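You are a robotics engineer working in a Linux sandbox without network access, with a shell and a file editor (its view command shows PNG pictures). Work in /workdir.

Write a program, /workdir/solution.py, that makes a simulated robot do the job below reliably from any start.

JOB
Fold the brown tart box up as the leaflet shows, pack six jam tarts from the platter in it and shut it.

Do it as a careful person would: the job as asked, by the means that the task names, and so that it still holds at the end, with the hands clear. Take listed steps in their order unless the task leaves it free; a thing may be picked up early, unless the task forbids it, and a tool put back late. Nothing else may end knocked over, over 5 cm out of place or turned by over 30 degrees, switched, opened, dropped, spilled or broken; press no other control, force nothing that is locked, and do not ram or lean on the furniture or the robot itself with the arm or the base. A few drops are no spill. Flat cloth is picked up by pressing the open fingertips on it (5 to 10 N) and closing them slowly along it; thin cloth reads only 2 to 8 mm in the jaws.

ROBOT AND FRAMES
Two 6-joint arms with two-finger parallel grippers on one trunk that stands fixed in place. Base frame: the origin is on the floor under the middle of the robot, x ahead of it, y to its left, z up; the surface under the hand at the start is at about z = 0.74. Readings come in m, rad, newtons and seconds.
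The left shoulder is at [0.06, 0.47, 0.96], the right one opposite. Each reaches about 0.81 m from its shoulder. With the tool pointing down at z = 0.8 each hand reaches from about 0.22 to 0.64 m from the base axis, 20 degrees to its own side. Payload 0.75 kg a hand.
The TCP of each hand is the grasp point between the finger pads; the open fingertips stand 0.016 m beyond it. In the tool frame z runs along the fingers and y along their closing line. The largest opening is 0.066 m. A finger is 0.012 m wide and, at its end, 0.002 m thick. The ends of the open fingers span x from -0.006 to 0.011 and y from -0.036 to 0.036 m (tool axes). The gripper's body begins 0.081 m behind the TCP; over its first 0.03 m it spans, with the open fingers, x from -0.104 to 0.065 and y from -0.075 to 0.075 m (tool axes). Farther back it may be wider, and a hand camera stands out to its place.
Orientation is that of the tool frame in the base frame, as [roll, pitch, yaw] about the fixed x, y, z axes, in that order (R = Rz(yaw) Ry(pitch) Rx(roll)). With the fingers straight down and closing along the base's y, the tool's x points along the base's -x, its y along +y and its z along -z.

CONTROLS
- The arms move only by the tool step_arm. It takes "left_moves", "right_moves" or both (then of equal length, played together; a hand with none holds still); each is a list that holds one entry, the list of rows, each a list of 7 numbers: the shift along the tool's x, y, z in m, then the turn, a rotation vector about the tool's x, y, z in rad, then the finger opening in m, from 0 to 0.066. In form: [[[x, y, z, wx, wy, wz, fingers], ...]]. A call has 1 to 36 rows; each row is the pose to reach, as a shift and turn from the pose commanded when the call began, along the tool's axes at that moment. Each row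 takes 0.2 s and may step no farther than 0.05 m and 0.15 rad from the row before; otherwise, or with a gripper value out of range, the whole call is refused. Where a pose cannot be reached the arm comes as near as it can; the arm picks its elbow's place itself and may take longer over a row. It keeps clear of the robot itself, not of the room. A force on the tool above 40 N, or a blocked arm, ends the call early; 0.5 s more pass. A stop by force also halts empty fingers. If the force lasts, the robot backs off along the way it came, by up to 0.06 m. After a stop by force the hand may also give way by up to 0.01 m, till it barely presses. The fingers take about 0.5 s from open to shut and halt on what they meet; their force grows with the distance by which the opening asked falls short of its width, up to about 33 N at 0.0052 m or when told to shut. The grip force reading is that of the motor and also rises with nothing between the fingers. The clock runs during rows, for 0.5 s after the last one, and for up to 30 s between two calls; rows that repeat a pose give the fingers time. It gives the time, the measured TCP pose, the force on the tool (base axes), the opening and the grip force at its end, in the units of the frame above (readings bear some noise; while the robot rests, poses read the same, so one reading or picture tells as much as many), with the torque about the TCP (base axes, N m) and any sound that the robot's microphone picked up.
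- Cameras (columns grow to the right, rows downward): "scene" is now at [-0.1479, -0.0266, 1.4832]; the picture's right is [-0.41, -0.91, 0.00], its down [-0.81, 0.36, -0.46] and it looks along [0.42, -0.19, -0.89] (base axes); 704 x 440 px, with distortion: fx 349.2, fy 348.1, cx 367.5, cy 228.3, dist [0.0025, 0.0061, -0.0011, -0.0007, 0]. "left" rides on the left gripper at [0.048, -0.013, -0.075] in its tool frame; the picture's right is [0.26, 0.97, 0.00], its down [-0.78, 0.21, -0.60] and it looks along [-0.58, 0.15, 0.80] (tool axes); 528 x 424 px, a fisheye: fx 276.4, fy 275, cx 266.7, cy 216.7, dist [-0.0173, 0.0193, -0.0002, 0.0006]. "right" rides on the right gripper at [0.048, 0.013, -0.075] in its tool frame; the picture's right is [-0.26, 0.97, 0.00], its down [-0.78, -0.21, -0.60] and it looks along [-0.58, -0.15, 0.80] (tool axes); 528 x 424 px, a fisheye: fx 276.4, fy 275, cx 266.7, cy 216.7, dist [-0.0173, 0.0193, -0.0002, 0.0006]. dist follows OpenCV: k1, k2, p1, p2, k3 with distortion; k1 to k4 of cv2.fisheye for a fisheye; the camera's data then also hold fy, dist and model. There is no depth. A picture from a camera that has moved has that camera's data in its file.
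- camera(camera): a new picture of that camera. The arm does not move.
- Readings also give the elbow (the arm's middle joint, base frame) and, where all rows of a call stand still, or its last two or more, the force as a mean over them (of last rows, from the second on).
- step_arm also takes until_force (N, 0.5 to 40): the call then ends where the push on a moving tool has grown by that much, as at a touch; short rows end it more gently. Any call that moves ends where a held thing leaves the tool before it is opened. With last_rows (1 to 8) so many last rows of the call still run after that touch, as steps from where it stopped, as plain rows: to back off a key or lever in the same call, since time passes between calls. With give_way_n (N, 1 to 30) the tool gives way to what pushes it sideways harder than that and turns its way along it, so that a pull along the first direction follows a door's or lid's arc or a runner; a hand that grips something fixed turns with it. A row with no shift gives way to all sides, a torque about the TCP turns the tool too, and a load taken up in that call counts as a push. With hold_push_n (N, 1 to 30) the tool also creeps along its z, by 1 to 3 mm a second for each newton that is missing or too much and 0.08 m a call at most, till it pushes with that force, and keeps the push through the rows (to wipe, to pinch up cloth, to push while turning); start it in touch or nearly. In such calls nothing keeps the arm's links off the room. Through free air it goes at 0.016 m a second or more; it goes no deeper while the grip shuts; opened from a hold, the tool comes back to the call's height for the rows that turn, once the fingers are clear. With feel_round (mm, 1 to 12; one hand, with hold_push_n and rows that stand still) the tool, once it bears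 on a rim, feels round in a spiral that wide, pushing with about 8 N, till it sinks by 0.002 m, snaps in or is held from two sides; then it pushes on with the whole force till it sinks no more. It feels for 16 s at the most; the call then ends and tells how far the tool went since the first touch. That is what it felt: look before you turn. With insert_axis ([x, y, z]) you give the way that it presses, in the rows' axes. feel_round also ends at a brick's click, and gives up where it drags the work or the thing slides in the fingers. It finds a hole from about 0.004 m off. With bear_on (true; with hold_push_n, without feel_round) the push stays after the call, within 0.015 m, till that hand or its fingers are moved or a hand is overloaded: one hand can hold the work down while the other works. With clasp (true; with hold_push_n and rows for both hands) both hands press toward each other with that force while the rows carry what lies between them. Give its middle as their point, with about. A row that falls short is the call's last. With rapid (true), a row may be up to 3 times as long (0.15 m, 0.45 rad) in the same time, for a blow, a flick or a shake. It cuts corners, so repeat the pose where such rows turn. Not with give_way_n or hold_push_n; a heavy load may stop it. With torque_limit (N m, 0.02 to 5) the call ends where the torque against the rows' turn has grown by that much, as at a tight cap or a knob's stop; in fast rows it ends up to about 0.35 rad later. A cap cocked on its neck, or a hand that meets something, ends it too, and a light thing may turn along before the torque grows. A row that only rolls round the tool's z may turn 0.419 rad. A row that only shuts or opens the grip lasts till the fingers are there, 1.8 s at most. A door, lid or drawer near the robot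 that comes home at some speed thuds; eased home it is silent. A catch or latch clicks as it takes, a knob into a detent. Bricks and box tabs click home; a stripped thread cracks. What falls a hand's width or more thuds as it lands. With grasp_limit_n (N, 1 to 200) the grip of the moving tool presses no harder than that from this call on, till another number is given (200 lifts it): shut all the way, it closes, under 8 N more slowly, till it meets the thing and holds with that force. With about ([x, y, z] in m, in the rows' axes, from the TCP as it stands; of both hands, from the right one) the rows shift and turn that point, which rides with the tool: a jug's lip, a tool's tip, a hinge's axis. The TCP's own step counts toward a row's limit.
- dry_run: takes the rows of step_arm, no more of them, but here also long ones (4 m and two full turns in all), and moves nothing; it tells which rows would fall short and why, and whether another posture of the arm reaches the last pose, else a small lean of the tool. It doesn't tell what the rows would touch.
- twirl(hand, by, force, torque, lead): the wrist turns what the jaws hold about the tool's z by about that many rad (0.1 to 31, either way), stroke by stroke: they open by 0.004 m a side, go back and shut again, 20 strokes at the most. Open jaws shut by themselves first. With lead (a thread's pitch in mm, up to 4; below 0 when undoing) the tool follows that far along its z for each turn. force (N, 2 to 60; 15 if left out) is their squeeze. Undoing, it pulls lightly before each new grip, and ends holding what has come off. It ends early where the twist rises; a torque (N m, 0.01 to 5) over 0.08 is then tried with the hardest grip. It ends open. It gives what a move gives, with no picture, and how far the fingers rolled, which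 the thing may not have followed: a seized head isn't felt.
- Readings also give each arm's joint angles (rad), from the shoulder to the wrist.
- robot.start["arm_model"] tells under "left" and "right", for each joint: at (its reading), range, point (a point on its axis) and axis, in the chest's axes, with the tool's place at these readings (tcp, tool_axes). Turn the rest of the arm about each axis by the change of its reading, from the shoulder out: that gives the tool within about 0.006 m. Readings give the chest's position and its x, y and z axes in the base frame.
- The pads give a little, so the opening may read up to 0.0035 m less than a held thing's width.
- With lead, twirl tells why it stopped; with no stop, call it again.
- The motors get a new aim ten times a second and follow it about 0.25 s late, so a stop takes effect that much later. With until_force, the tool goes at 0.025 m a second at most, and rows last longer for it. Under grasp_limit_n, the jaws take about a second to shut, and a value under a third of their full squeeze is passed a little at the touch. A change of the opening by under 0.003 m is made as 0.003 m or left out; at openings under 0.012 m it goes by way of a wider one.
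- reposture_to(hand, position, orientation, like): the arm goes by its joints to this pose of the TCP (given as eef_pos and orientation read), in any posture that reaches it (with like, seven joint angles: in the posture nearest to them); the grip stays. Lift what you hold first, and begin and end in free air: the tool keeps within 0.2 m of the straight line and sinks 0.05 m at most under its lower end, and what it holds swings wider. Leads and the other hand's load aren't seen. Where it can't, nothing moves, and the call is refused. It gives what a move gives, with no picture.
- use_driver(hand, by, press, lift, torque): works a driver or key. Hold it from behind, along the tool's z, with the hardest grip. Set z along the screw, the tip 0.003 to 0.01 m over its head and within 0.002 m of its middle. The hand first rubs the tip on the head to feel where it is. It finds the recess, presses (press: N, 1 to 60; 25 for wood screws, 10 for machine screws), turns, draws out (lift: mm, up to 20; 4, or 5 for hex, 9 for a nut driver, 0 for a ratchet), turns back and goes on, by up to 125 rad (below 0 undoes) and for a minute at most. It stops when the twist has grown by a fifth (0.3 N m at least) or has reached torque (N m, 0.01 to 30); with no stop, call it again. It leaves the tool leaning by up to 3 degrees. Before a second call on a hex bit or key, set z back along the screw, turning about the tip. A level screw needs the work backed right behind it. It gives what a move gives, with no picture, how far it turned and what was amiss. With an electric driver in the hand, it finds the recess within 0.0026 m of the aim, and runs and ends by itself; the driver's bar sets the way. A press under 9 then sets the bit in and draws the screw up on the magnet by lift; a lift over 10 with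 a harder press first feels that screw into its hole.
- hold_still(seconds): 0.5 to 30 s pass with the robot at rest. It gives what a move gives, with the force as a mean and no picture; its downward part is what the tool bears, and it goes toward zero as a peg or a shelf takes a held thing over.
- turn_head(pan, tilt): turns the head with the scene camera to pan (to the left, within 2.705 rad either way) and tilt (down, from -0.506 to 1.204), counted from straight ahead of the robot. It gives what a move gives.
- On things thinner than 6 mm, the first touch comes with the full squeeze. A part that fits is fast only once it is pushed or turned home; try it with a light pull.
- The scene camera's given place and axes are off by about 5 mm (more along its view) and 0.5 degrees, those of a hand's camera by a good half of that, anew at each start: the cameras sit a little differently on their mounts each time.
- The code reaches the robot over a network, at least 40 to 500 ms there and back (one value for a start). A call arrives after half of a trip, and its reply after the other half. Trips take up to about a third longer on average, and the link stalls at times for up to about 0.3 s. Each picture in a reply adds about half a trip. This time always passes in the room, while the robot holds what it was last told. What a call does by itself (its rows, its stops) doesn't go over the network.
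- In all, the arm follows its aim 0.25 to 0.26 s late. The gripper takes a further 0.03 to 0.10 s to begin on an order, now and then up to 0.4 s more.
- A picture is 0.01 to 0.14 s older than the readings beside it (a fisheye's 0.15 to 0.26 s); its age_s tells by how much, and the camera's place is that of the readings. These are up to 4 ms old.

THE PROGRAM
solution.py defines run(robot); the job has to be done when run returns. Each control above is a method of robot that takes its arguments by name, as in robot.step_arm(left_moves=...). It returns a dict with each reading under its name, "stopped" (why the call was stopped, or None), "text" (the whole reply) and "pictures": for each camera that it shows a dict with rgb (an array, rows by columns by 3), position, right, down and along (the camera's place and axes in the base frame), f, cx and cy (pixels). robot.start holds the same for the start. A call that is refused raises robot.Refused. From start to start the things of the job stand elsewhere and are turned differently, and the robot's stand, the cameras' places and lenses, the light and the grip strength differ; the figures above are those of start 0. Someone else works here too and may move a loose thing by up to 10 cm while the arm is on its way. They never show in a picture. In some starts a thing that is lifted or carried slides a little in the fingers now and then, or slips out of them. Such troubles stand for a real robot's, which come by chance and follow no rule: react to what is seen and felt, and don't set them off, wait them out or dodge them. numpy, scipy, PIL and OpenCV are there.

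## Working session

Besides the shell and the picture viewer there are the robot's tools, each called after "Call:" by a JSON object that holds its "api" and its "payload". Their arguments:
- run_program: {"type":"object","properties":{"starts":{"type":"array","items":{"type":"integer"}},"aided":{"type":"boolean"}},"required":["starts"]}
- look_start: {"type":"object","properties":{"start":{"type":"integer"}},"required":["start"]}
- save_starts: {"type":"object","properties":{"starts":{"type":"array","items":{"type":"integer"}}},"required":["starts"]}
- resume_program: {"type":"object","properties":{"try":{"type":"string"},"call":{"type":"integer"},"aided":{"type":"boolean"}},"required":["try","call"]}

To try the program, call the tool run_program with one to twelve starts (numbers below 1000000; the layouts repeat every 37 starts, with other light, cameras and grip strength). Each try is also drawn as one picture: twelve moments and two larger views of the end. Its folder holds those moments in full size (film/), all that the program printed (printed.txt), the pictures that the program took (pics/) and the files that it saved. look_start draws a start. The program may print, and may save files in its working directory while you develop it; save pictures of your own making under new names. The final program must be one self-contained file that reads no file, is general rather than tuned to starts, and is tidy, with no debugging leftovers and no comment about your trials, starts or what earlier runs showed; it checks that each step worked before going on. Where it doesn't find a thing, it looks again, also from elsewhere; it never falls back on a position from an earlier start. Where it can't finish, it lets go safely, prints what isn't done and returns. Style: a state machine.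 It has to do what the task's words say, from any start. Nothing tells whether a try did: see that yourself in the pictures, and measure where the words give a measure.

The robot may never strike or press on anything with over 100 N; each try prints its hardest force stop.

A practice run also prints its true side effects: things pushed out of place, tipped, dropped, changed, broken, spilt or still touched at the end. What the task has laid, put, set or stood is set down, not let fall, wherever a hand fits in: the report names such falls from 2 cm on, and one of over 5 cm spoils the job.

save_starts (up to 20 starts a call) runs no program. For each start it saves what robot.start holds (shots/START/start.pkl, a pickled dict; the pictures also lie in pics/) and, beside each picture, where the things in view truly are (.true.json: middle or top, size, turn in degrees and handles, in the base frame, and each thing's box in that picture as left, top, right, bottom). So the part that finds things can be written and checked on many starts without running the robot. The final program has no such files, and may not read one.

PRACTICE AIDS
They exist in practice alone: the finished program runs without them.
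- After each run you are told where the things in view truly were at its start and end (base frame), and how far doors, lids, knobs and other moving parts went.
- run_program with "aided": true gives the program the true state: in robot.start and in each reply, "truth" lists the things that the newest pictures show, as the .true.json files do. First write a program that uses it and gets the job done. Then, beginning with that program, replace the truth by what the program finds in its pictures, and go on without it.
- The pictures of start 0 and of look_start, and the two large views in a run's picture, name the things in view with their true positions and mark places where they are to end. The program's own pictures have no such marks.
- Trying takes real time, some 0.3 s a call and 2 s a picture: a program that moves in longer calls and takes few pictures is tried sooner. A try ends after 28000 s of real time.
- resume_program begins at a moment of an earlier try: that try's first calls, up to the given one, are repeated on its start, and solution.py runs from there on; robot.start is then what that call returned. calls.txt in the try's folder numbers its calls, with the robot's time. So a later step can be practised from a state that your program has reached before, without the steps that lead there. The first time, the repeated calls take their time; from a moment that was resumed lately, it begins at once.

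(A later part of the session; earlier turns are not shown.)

```bash
cd /workdir/dev; cat p4_motion.py p5_room.py
```

```text
# ---------------------------------------------------------------- moving the arms

OPEN = 0.066
TIP = 0.016                                 # the fingertips beyond the TCP
SAG = np.array([0, 0.145, 0.13, 0.65, 0.5, 0]) * DEG            # per N m of weight
GIVE = np.array([0.6, 0.145, 0.13, 0.65, 0.5, 2.5]) * DEG       # per N m of load
PLAY = np.array([0.3, 0.22, 0.28, 0.13, 0.12, 0.28]) * DEG      # half the dead band of friction
PLAY_BY_LOAD = np.array([0, 0.065, 0.05, 0, 0, 0]) * DEG
MOST_ROWS = 36


class Trouble(Exception):
    """A step didn't work."""


def follow(hand, q, poses):
    """The joints for poses in a row, from a posture on; None where one is out of reach."""
    result = []
    for position, axes in poses:
        q = inverse(hand, position, axes, q)
        if joint_margin(q) < 0:
            return None
        result.append(q)
    return result


def line(start, end, step=0.03, turn=0.1):
    """Poses along a straight line between two poses, without the first."""
    (p0, r0), (p1, r1) = start, end
    spin = rotvec(r0.T @ r1)
    count = max(1, int(np.ceil(max(np.linalg.norm(p1 - p0) / step, np.linalg.norm(spin) / turn) - 1e-6)))
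    return [(p0 + (p1 - p0) * k / count, r0 @ rot(spin * k / count)) for k in range(1, count + 1)]


def swing(hand, start, end):
    """Joints along a straight line between two postures, without the first."""
    poses = [forward(hand, start + (end - start) * t) for t in np.linspace(0, 1, 13)]
    pace = max(max(np.linalg.norm(b[0] - a[0]) / 0.042, np.linalg.norm(rotvec(a[1].T @ b[1])) / 0.13)
               for a, b in zip(poses, poses[1:]))
    count = max(1, int(np.ceil(max(12 * pace, abs(end - start).max() / 0.2))))
    return [start + (end - start) * k / count for k in range(1, count + 1)]


class Arm:
    """What is known of one arm: readings, the pose it aims at, and the command that gets it there."""

    def __init__(self, hand, estimate, reply):
        self.hand, self.estimate = hand, estimate
        self.read(reply)
        self.grip = OPEN
        self.slack = np.zeros(6)        # where the joints stand in their dead bands
        self.bias = np.zeros(6)         # what the model of sag and friction misses here
        self.aim = self.joints.copy()
        self.command = self.joints - SAG * gravity_torque(hand, self.joints)

    def read(self, reply):
        hand = self.hand
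        self.tool_reading = (np.array(reply[hand + "_eef_pos"]),
                             Rotation.from_euler("xyz", reply[hand + "_orientation"]).as_matrix())
        rough = np.delete(reply[hand + "_joint angles"], 2)
        fine = inverse(hand, *self.tool_reading, rough)
        self.joints = fine if abs(fine - rough).max() < 0.005 else rough
        self.force = np.array(reply.get(hand + "_mean force", reply[hand + "_ft_force"]))
        self.torque = np.array(reply[hand + "_torque"])
        self.width = reply[hand + "_grip_width"]
        self.squeeze = reply[hand + "_gripper_force"]

    @property
    def true_joints(self):
        return self.estimate.true_joints(self.hand, self.joints)

    @property
    def pose(self):
        """Where the TCP truly is."""
        return forward(self.hand, self.true_joints)

    @property
    def aimed_joints(self):
        return self.estimate.true_joints(self.hand, self.aim)

    @property
    def aimed_pose(self):
        return forward(self.hand, self.aimed_joints)

    def restart(self):
        """After a stop the robot takes the place it has got to as its command."""
        self.aim, self.slack = self.joints.copy(), np.zeros(6)
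        self.command = self.joints - SAG * gravity_torque(self.hand, self.joints) + self.bias

    def commands(self, path):
        """Commands, with sag and friction made up for, for a list of (true joints, opening, push)."""
        result, last = [], self.command
        for q, grip, push in path:
            aim = self.estimate.reading_for(self.hand, q)
            load = gravity_torque(self.hand, aim)
            band = PLAY + PLAY_BY_LOAD * abs(load)
            if np.isscalar(push) and push:
                self.slack *= 0.7
            else:
                self.slack = np.clip(self.slack + 8 * (aim - self.aim), -band, band)
            self.bias *= np.exp(-abs(aim - self.aim).max() / 0.8)
            self.aim, self.grip = aim, self.grip if grip is None else float(np.clip(grip, 0, OPEN))
            tcp, tool, points, joint_axes = chain(self.hand, q)
            effort = cross(joint_axes, tcp + TIP * tool[:, 2] - points) @ (-push * EZ if np.isscalar(push) else push)
            command = aim - SAG * load + GIVE * effort + self.slack + self.bias
            (p0, r0), (p1, r1) = forward(self.hand, last), forward(self.hand, command)
            count = int(max(np.linalg.norm(p1 - p0) / 0.046, np.linalg.norm(rotvec(r0.T @ r1)) / 0.14)) + 1
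            result += [(last + (command - last) * k / count, self.grip) for k in range(1, count + 1)]
            last = command
        return result

    def correct(self):
        """Learns from how far the joints are off their aims; only for an arm that touches nothing."""
        error = self.aim - self.joints
        band = PLAY + PLAY_BY_LOAD * abs(gravity_torque(self.hand, self.aim))
        off = abs(error) > np.array([0.05, 0.05, 0.07, 0.15, 0.12, 0.25]) * DEG
        onward = self.slack * np.sign(error) > 0.8 * band
        self.bias = np.clip(self.bias + off * error * np.where(onward, 1.0, 0.5), -1.5 * DEG, 1.5 * DEG)
        self.slack = np.where(off, np.sign(error) * band, self.slack)

    def rows(self, commands):
        position, axes = forward(self.hand, self.command)
        result = []
        for q, grip in commands:
            p, r = forward(self.hand, q)
            result.append([*map(float, axes.T @ (p - position)), *map(float, rotvec(axes.T @ r)), grip])
        self.command = commands[-1][0]
        return [result]


class Rig:
    """The robot: both arms, the cameras and the estimate that they feed."""

    def __init__(self, robot):
        self.robot = robot
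        self.estimate = Estimate()
        self.arms = {hand: Arm(hand, self.estimate, robot.start) for hand in HANDS}
        self.heard = ""

    def take(self, reply):
        for arm in self.arms.values():
            arm.read(reply)
        self.reply = reply
        self.heard += reply["text"]
        return reply

    def play(self, paths, rest=0, **options):
        """Plays paths of one or both hands together.  Returns why the robot stopped, if it did."""
        paths = {hand: self.arms[hand].commands(path + path[-1:] * rest) for hand, path in paths.items()}
        length = max(len(path) for path in paths.values())
        paths = {hand: path + path[-1:] * (length - len(path)) for hand, path in paths.items()}
        first = 0
        while first < length:
            count = self.rows_that_fit(paths, first, length)
            moves = {hand + "_moves": self.arms[hand].rows(path[first:first + count])
                     for hand, path in paths.items()}
            reply = self.take(self.robot.step_arm(**moves, **options))
            if reply["stopped"] or "out of reach" in reply["text"]:
                for hand in HANDS if reply["stopped"] else paths:
                    self.arms[hand].restart()
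                return reply["stopped"] or "out of reach"
            first += count
        return None

    @staticmethod
    def rows_that_fit(paths, first, length):
        count = min(MOST_ROWS, length - first)
        for hand, path in paths.items():
            start = forward(hand, path[first][0])[1]
            for k in range(count):
                if np.linalg.norm(rotvec(start.T @ forward(hand, path[first + k][0])[1])) > 2.5:
                    count = k
                    break
        return count

    def settle(self, hand, within=0.8 * MM, tries=4):
        """Brings a free hand to its aim."""
        arm = self.arms[hand]
        for _ in range(tries):
            if np.linalg.norm(arm.pose[0] - arm.aimed_pose[0]) < within:
                return
            arm.correct()
            if self.play({hand: [(arm.aimed_joints, None, 0)]}, rest=1):
                return

    def reposture(self, hand, q):
        """Goes to a posture by the joints, which also makes the command known exactly."""
        arm = self.arms[hand]
        arm.bias[:] = 0
        command = arm.commands([(q, None, 0)])[-1][0]
        position, axes = forward(hand, command)
        self.take(self.robot.reposture_to(
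            hand=hand, position=position.tolist(), like=np.insert(command, 2, 0).tolist(),
            orientation=Rotation.from_matrix(axes).as_euler("xyz").tolist()))
        arm.command = command

    def picture(self, camera):
        data = self.robot.camera(camera=camera)["pictures"][camera]
        if camera == "scene":
            picture = Picture(camera, data)
        else:
            arm = self.arms[camera]
            picture = Picture(camera, data, arm.joints, arm.tool_reading)
        self.estimate.place_camera(picture)
        return picture

# ---------------------------------------------------------------- keeping clear

def lattice(low, high, spacing=25):
    """Points (m) over the faces of a block that is given in mm."""
    ticks = [np.linspace(a, b, int(abs(b - a) / spacing) + 2) for a, b in zip(low, high)]
    points = np.array(list(itertools.product(*ticks)))
    return points[((points == low) | (points == high)).any(1)] * MM


HAND_BODY = np.vstack([lattice((-21, -76, -99), (28, 76, -76)), lattice((-40, -28, -135), (10, 28, -99), 40),
                       lattice((-115, -22, -135), (-62, 22, -95)), lattice((42, -23, -92), (63, 23, -71), 50),
                       lattice((-25, -30, -215), (25, 30, -160), 60)])
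FINGER = np.array([(x0 + (x1 - x0) * t, y0 + (y1 - y0) * t, 16.2 - 68.2 * t) for t in np.linspace(0, 1, 5)
                   for x0, x1 in ((-1, -29), (9.3, 26)) for y0, y1 in ((0, 4), (3, 26))]) * MM
TIP_CENTRE = np.array([4.15, 0, 16.2]) * MM
LINK_RADIUS = 0.035


def hand_points(position, axes, width):
    finger = FINGER + [0, width / 2, 0]
    return position + np.vstack([finger, finger * [1, -1, 1], HAND_BODY]) @ axes.T


def arm_points(hand, q, width):
    """Points over the hand and along the links, and how thick the arm is at each."""
    position, axes, joints, _ = chain(hand, q)
    links = np.vstack([np.linspace(joints[1], joints[2], 5)[2:], np.linspace(joints[2], joints[3], 8)])
    points = np.vstack([hand_points(position, axes, width), links])
    return points, LINK_RADIUS * (np.arange(len(points)) >= len(points) - len(links))


class Block:
    """An obstacle."""

    def __init__(self, centre, axes, half):
        self.centre, self.axes, self.half = np.asarray(centre, float), axes, np.asarray(half, float)

    def distance(self, points):
        beyond = abs((points - self.centre) @ self.axes) - self.half
        return np.linalg.norm(np.maximum(beyond, 0), axis=-1) + np.minimum(beyond.max(-1), 0)


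TABLE = Block((0, 0, TABLE_Z - 0.5), np.eye(3), (2, 2, 0.5))
SHOULDER_PLATE = Block((-0.115, 0, 0.832), np.eye(3), (0.3, 0.65, 0.013))


def box_blocks(poses):
    blocks = []
    for name, (r, t) in poses.items():
        low, high = PANELS[name].outline.min(0), PANELS[name].outline.max(0)
        blocks.append(Block(t + r @ [*(low + high) / 2, 0], r, [*(high - low) / 2, HALF_CARD]))
    return blocks


def clearance(hand, postures, width, blocks, other=None):
    """For each posture, how near the arm comes to the blocks and to the points of the other arm."""
    arms = [arm_points(hand, q, width) for q in postures]
    points, thick = np.array([a[0] for a in arms]), arms[0][1]
    gaps = np.min([block.distance(points) for block in blocks], axis=0)
    if other is not None:
        apart, nearest = cKDTree(other[0]).query(points)
        gaps = np.minimum(gaps, apart - other[1][nearest] - 0.012)
    return (gaps - thick).min(1)


def wrist_postures(q):
    """A posture and the one with the wrist flipped that has the same pose."""
    return [q, np.r_[q[:3], wrap(q[3] + np.pi), -q[4], wrap(q[5] + np.pi)]]


def find_route(hand, start, goal, width, blocks, other):
    """A free way between two postures: direct, or drawn back or raised at the ends, or by way of a rest pose."""
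    def lead_outs(q):
        position, axes = forward(hand, q)
        ways = [[]]
        for shift in (-0.05 * axes[:, 2], 0.07 * EZ, 0.07 * EZ - 0.05 * axes[:, 2], 0.16 * EZ,
                      0.14 * EZ - 0.08 * unit((position - shoulder(hand)) * [1, 1, 0])):
            way = follow(hand, q, line((position, axes), (position + shift, axes), 0.04))
            if way is not None and abs(np.diff([q] + way, axis=0)).max() < 0.5:
                ways.append(way)
        return ways

    ends = clearance(hand, [start, goal], width, blocks, other)
    high = [inverse(hand, np.array([x, SIDE[hand] * y, 1.06]), DOWN) for x, y in ((0.33, 0.4), (0.3, 0.2))]
    routes = []
    for out, back, via in itertools.product(lead_outs(start), lead_outs(goal), [None] + high):
        a, b = ([start] + out)[-1], ([goal] + back)[-1]
        stops = [a, b] if via is None else [a, np.r_[via[:3], (a[3] + b[3]) / 2, via[4], (a[5] + b[5]) / 2], b]
        length = len(out) + len(back) + 9 * abs(np.diff(stops, axis=0)).max(1).sum()
        routes.append((length, out, stops, ([goal] + back)[-2::-1] if back else []))
    for _, out, stops, back in sorted(routes, key=lambda route: route[0]):
        route = out + [q for a, b in zip(stops, stops[1:]) for q in swing(hand, a, b)] + back
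        steps = np.arange(len(route))
        needed = np.minimum(0.03, np.minimum(ends[0] + 0.004 * steps, ends[1] + 0.004 * steps[::-1]) - 0.002)
        if (clearance(hand, route, width, blocks, other) > needed).all():
            return route
    raise Trouble(f"the {hand} hand finds no free way")
```

```bash
cd /workdir/dev; cat p6_work.py p7_scene.py lib.py dbg.py ex.py feas.py
```

```text
# ---------------------------------------------------------------- working on the box
# A hold is a place of the hand in the box's frame: in mm, with z counted from the table.

PIN = 32            # the push that pins the card to the table; friction in the joints takes about 12 N of it
FIRM = 200          # the hardest grip


class Hold:
    def __init__(self, point, along, closing, width, finger=0, grip=None, push=0):
        """`point` is the end of the pad ahead (1) or behind (-1) along `closing`, or the middle (0)."""
        self.axes = tool_axes(along, closing)
        self.middle = (np.asarray(point, float) - finger * width / 2 * self.axes[:, 1]) * MM
        self.width = width * MM
        self.grip = self.width if grip is None else grip * MM
        self.push = push

    def pose(self, frame, turned):
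        axes = frame[1] @ self.axes * [turned, turned, 1]
        return frame[0] + frame[1] @ self.middle - axes @ TIP_CENTRE, axes

    def moved(self, shift):
        hold = copy.copy(self)
        hold.middle = self.middle + np.asarray(shift) * MM
        return hold

    def swung(self, pivot, turn):
        """The hold turned by a rotation vector about a point."""
        hold, pivot = copy.copy(self), np.asarray(pivot) * MM
        hold.axes, hold.middle = rot(turn) @ self.axes, pivot + rot(turn) @ (self.middle - pivot)
        return hold

    def pushing(self, push):
        hold = copy.copy(self)
        hold.push = push
        return hold

    def drawn_back(self, distance):
        return self.moved(-distance * self.axes[:, 2])


class Seam:
    """The upright plane across a crease that lies on the table: u runs outward from the crease."""

    def __init__(self, x, y, out):
        self.origin, self.out = np.array([x, y, 0.0]), np.asarray(out, float)

    def point(self, u, z):
        return self.origin + u * self.out + z * EZ

    def toward(self, angle):
        return np.cos(angle * DEG) * self.out + np.sin(angle * DEG) * EZ

    def hold(self, u, z, lean, width, finger=-1, **options):
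        """The inner fingertip at (u, z), with the hand leaning inward."""
        return Hold(self.point(u, z), self.toward(lean - 90), self.toward(lean), width, finger, **options)

    def on_flap(self, angle, radius, width, **options):
        """The fingers along the faces of the flap, with their ends at a radius from the crease."""
        return Hold(self.point(0, 1.5) + radius * self.toward(angle), -self.toward(angle),
                    self.toward(angle - 90), width, **options)


def steps(start, end, size):
    """Even steps from one value to another, without the first."""
    return np.linspace(start, end, int(np.ceil(abs(end - start) / size - 1e-9)) + 1)[1:] if end != start else [end]


def table_frame(xy, yaw):
    return np.array([*xy[:2], TABLE_Z]), rot_z(yaw)


def best_posture(hand, holds, frame, blocks, other=None, near=None, ways=(1, -1)):
    """The way round and posture in which a hand gets through the holds best: (score, turned, joints)."""
    best = None
    for turned in ways:
        poses = [hold.pose(frame, turned) for hold in holds]
        if max(np.linalg.norm(p - WRIST_TO_TCP * r[:, 2] - shoulder(hand)) for p, r in poses) > 0.59:
            continue
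        poses = poses[:1] + [pose for a, b in zip(poses, poses[1:]) for pose in line(a, b, 0.06, 0.18)]
        for q in wrist_postures(inverse(hand, *poses[0])):
            path = follow(hand, q, poses)
            if path is None or (np.array(path)[:, 4] * np.sign(q[4])).min() < 0.22:
                continue
            slack = min(map(joint_margin, path))
            gap = clearance(hand, path, max(hold.width for hold in holds), blocks, other).min()
            if slack > 0.09 and gap > 0.012:
                score = min(slack, 0.3) + 10 * min(gap, 0.035) - 0.1 * abs(np.array(path)[:, 3]).max()
                score -= 0 if near is None else 0.04 * abs(q - near).max()
                if best is None or score > best[0]:
                    best = (score, turned, q)
    return best


class Work:
    """One hand at one job on the box."""

    def __init__(self, scene, hand, holds, ways=(1, -1)):
        self.scene, self.rig, self.hand = scene, scene.rig, hand
        self.arm = self.rig.arms[hand]
        self.frame = scene.frame
        best = best_posture(hand, holds, self.frame, scene.obstacles, scene.other_arm(hand), self.arm.aimed_joints, ways)
        if best is None:
            raise Trouble(f"the {hand} hand can't work where the box stands")
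        _, self.turned, self.posture = best

    @property
    def width(self):
        return self.arm.width / MM

    def fingertip(self, finger=0):
        """Where the end of a pad truly is, in the box's frame."""
        position, axes = self.arm.pose
        tip = position + axes @ (TIP_CENTRE + finger * self.turned * self.arm.width / 2 * EY)
        return (tip - self.frame[0]) @ self.frame[1] / MM

    def approach(self, hold, look=True):
        """Travels to a hold in free air, and looks at the box from there."""
        goal = inverse(self.hand, *hold.pose(self.frame, self.turned), self.posture)
        self.scene.travel(self.hand, goal, hold.grip)
        if look:
            self.scene.check_box(self.hand)
            self.frame = self.scene.frame

    def path(self, holds, step=0.025):
        poses, extras, last = [], [], self.arm.aimed_pose
        for hold in holds:
            poses += line(last, hold.pose(self.frame, self.turned), step, 0.12)
            push = hold.push if np.isscalar(hold.push) else self.frame[1] @ hold.push
            extras += [(hold.grip, push)] * (len(poses) - len(extras))
            last = poses[-1]
        joints = follow(self.hand, self.arm.aimed_joints, poses)
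        if joints is None:
            raise Trouble(f"the {self.hand} hand can't reach its work")
        return [(q, *extra) for q, extra in zip(joints, extras)]

    def do(self, holds, squeeze=FIRM, rest=0, step=0.025):
        """Goes through the holds.  Returns False if it stopped because a held thing left the fingers."""
        stopped = self.rig.play({self.hand: self.path(holds, step)}, rest, grasp_limit_n=squeeze)
        if stopped and "left the tool" not in stopped:
            raise Trouble(f"the {self.hand} hand was stopped ({stopped})")
        return not stopped

    def arrive(self, hold):
        """Goes to a hold that touches nothing, exactly."""
        self.do([hold], rest=1)
        self.rig.settle(self.hand)
# ---------------------------------------------------------------- what stands on the table

class Scene:
    """The box, the things around it, and the ways between them."""

    def __init__(self, rig):
        self.rig, self.estimate = rig, rig.estimate
        self.things = {}

    @property
    def frame(self):
        return table_frame(self.estimate.origin, self.estimate.yaw)

    @property
    def obstacles(self):
        return [SHOULDER_PLATE, *self.things.values()]

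    def other_arm(self, hand):
        arm = self.rig.arms[OTHER[hand]]
        return arm_points(arm.hand, arm.true_joints, arm.width)

    def travel(self, hand, goal, grip=None):
        arm = self.rig.arms[hand]
        blocks = self.obstacles + [TABLE] + box_blocks(self.estimate.poses())
        route = find_route(hand, arm.aimed_joints, goal, max(arm.width, grip or 0), blocks, self.other_arm(hand))
        stopped = self.rig.play({hand: [(q, grip, 0) for q in route]}, rest=2, grasp_limit_n=FIRM)
        if stopped:
            raise Trouble(f"the {hand} hand was stopped on its way ({stopped})")

    def check_box(self, hand):
        self.estimate.loosen_box(0.004, 0.012)
        picture = self.rig.picture(hand)
        self.estimate.fit(picture)
        return picture
import glob,pickle,json,sys,os
for _f in sorted(glob.glob('/workdir/dev/p[0-9]*_*.py')): exec(compile(open(_f).read(),_f,'exec'))
np.set_printoptions(precision=2,suppress=True,linewidth=200)
def rpy(o): return Rotation.from_euler('xyz',o).as_matrix()
def overlay(pic,s=2):
    im=cv2.resize(pic.rgb,None,fx=s,fy=s,interpolation=cv2.INTER_CUBIC)
    if hasattr(pic,'edges'):
        for u,m in zip(pic.edges['pixels'],pic.matched): cv2.circle(im,tuple(int(round(a)) for a in (u+.5)*s-.5),1,(0,0,255) if m else (255,0,0),-1)
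    return im
def grid(ims,cols,out='/tmp/m.png'):
    h=max(i.shape[0] for i in ims);w=max(i.shape[1] for i in ims);W=np.zeros((h*((len(ims)+cols-1)//cols),w*cols,3),np.uint8)
    for k,i in enumerate(ims): W[h*(k//cols):h*(k//cols)+i.shape[0],w*(k%cols):w*(k%cols)+i.shape[1]]=i
    cv2.imwrite(out,W[...,::-1])
from lib import *
import time
class Spy:
    """Wraps the robot: counts calls, keeps truth."""
    def __init__(s,robot,n=0): s._r=robot;s.n=n;s.start=robot.start;s.Refused=robot.Refused;s.truth={};s.note(robot.start)
    def note(s,r):
        for t in r.get('truth') or []: s.truth[t['name'].replace('brown tart box ','')]=t
        s.fresh=[t['name'].replace('brown tart box ','') for t in r.get('truth') or []]
    def __getattr__(s,k):
        f=getattr(s._r,k)
        def g(**a):
            r=f(**a);s.n+=1;s.note(r)
            ex=[l for l in r['text'].split('\n') if any(w in l for w in('sound','click','thud','stopped','reach','heard'))]
            if ex: print('   !',s.n,k,ex)
            return r
        return g
TN={'left side':'far side','right side':'near side','left front ear':'far front ear','right front ear':'near front ear','left back ear':'far back ear','right back ear':'near back ear','front wall':'front','wall top':'top','inner wall':'inner','back wall':'back','lid':'lid','lid flap':'flap','left lid wing':'far wing','right lid wing':'near wing'}
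def truth(spy):
    s=' '.join(f"{TN[k]}={spy.truth[k]['now']:.1f}" for k in spy.fresh if k in TN and abs(spy.truth[k]['now'])>.25)
    if 'brown tart box' in spy.fresh: b=spy.truth['brown tart box'];s+=f" box={b['centre'][:2]} {wrap(b['yaw']-180,360)} tilt {b['tilt']}"
    return s
def save(sc,tag=''):
    rig=sc.rig;spy=rig.robot;rig.robot=None
    pickle.dump(sc,open(f'state_{spy.n}.pkl','wb'));rig.robot=spy
    print(f'== saved {tag} at call {spy.n}')
def restore(robot,run,n):
    sc=pickle.load(open(f'/workdir/runs/{run}/state_{n}.pkl','rb'));sc.rig.robot=Spy(robot,n);return sc
def keep(rig,pic,tag):
    cv2.imwrite(f'o{rig.robot.n:03d}_{tag}.png',overlay(pic)[...,::-1])
def why(hand,holds,frame,blocks,other=None):
    for turned in (1,-1):
        poses=[h.pose(frame,turned) for h in holds]
        reach=max(np.linalg.norm(p-WRIST_TO_TCP*r[:,2]-shoulder(hand)) for p,r in poses)
        poses=poses[:1]+[pose for a,b in zip(poses,poses[1:]) for pose in line(a,b,.06,.18)]
        for q in wrist_postures(inverse(hand,*poses[0])):
            P=[];qq=q
            for p in poses: qq=inverse(hand,*p,qq);P.append(qq)
            P=np.array(P);m=np.minimum(P-JOINT_MIN,JOINT_MAX-P).min(0)
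            print(hand,turned,'reach %.3f'%reach,'q4 %.2f..%.2f'%(P[:,4].min(),P[:,4].max()),'margin',m,'gaps',np.array([clearance(hand,P,max(h.width for h in holds),[b]).min() for b in blocks])/MM,'' if other is None else 'other %.0f'%(clearance(hand,P,.06,[Block((0,0,-9),np.eye(3),(1,1,1))],other).min()/MM))
def load(run,n): return pickle.load(open(f'/workdir/runs/{run}/state_{n}.pkl','rb'))
from dbg import *
def cam_pose(hand,eye,target,up):
    s=-SIDE[hand];v=unit([-0.2,-0.15*s,0.9]);d=unit(target-eye)
    A=tool_axes(v,EY);B=tool_axes(d,up);R=B@A.T
    return eye-R@np.array([.048,.013*s,-.075]),R
HOME={h:inverse(h,np.array([.33,.45*SIDE[h],1.05]),DOWN) for h in HANDS}
def calibrate(sc,h,views):
    rig=sc.rig;e=rig.estimate;a=rig.arms[h]
    for eye,tg,tw in views:
        P,R=cam_pose(h,e.origin+e.axes@eye,e.origin+e.axes@tg,rot_z(tw)@EY)
        sc.travel(h,inverse(h,P,R));p=rig.picture(h);nf=e.fit_fingers(p,a.width);sh=e.fit(p)
        print(nf,round(sh,2),len(p.matched),e.x[OFFSETS[h]]/DEG,e.x[MOUNT[h]][:3]/MM,e.origin/MM,round(e.yaw/DEG,2))
RV=(((0,-.1,.3),(0,-.08,0),0),((-.1,.08,.2),(0,.06,0),.6),((.08,-.0,.17),(0,.04,0),-.6),((-.05,-.25,.2),(0,-.2,0),1.3))
LV=(((0,.28,.24),(0,.08,0),0),((-.06,.22,.2),(0,.1,0),.7),((-.07,.27,.17),(0,.1,0),-.5))
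def begin(robot):
    rig=Rig(Spy(robot));sc=Scene(rig);e=rig.estimate
    for h in HANDS: rig.reposture(h,HOME[h])
    p=rig.picture('scene');s,xy,yaw=find_flat_blank(p);e.put_box(xy,yaw,.012,.04);print(s,e.fit(p))
    t=rig.robot.truth['platter'];sc.things['platter']=Block([*t['centre'][:2],.755],rot_z(t['yaw']*DEG),(.085,.135,.02))
    return sc
def guess(sc,fold,deg,sp=10): sc.estimate.forget(ANGLE[fold],deg*DEG,sp*DEG)
def angles(sc): return {k:round(float(sc.estimate.angle(k)/DEG),1) for k in FOLDS if abs(sc.estimate.angle(k))>.005}
def note(w,tag,pic=False):
    a=w.arm;r=w.rig.robot
    if pic: r.camera(camera=w.hand if pic is True else pic)
    print(r.n,'%.0fs'%w.rig.reply['clock'],tag,'in',w.fingertip(-1).round(1),'w %.1f'%w.width,'sq',a.squeeze,'F',(w.frame[1].T@a.force).round(0),truth(r) if pic else '')
_cb=Scene.check_box
def _check(self,hand):
    p=_cb(self,hand);keep(self.rig,p,'loc');self.last=None
    print('   look',self.rig.robot.n,'%.2f'%(p.matched.mean() if hasattr(p,'matched') else -1),self.estimate.origin[:2]/MM,round(self.estimate.yaw/DEG,1),angles(self),'|',truth(self.rig.robot));return p
Scene.check_box=_check
def attach(sc,hand,hold):
    R=Work.__new__(Work);R.scene,R.rig,R.hand,R.arm,R.frame=sc,sc.rig,hand,sc.rig.arms[hand],sc.frame
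    R.turned=1 if (R.arm.pose[1][:,1]@R.frame[1]@hold.axes[:,1])>0 else -1
    R.posture=R.arm.aimed_joints
    return R
from ops2 import *
class FakeE:
    def __init__(s,A): s.A=A
    def angle(s,k): return s.A.get(k,0)*DEG
class FakeS:
    def __init__(s,A): s.estimate=FakeE(A)
S=FakeS({'near side':73,'far side':75,'near front ear':66,'far front ear':66,'near back ear':89,'far back ear':89})
def pitch_holds(s,lean,most=62):
    shut=side_hold(S,s,76,lean,3);op=side_hold(S,s,76,lean,24)
    at=lambda a: shut.swung((0,FRONT_Y,1.5),-a*DEG*EX)
    return [op.drawn_back(70),op,at(most/2),at(most)]
def back_holds(s,lean,most=92):
    op=ear_hold(S,s,1,lean,24);shut=ear_hold(S,s,1,lean,3,side=80)
    at=lambda a: shut.swung((0,BACK_Y,1.5),a*DEG*EX)
    return [op.drawn_back(70),op,at(most/2),at(most)]
def show(name,hand,options,yaws=(-20,0,20),xs=np.arange(.33,.52,.03),ys=np.arange(-.34,-.07,.03),blocks=[SHOULDER_PLATE]):
    print(name)
    for x in xs[::-1]:
        row=''
        for yaw in yaws:
            for y in ys[::-1]:
                f=table_frame((x,y),yaw*DEG);c='.'
                for i,H in enumerate(options):
                    if best_posture(hand,H,f,blocks): c=str(i);break
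                row+=c
            row+='  '
        print('  %.2f'%x,row)
```

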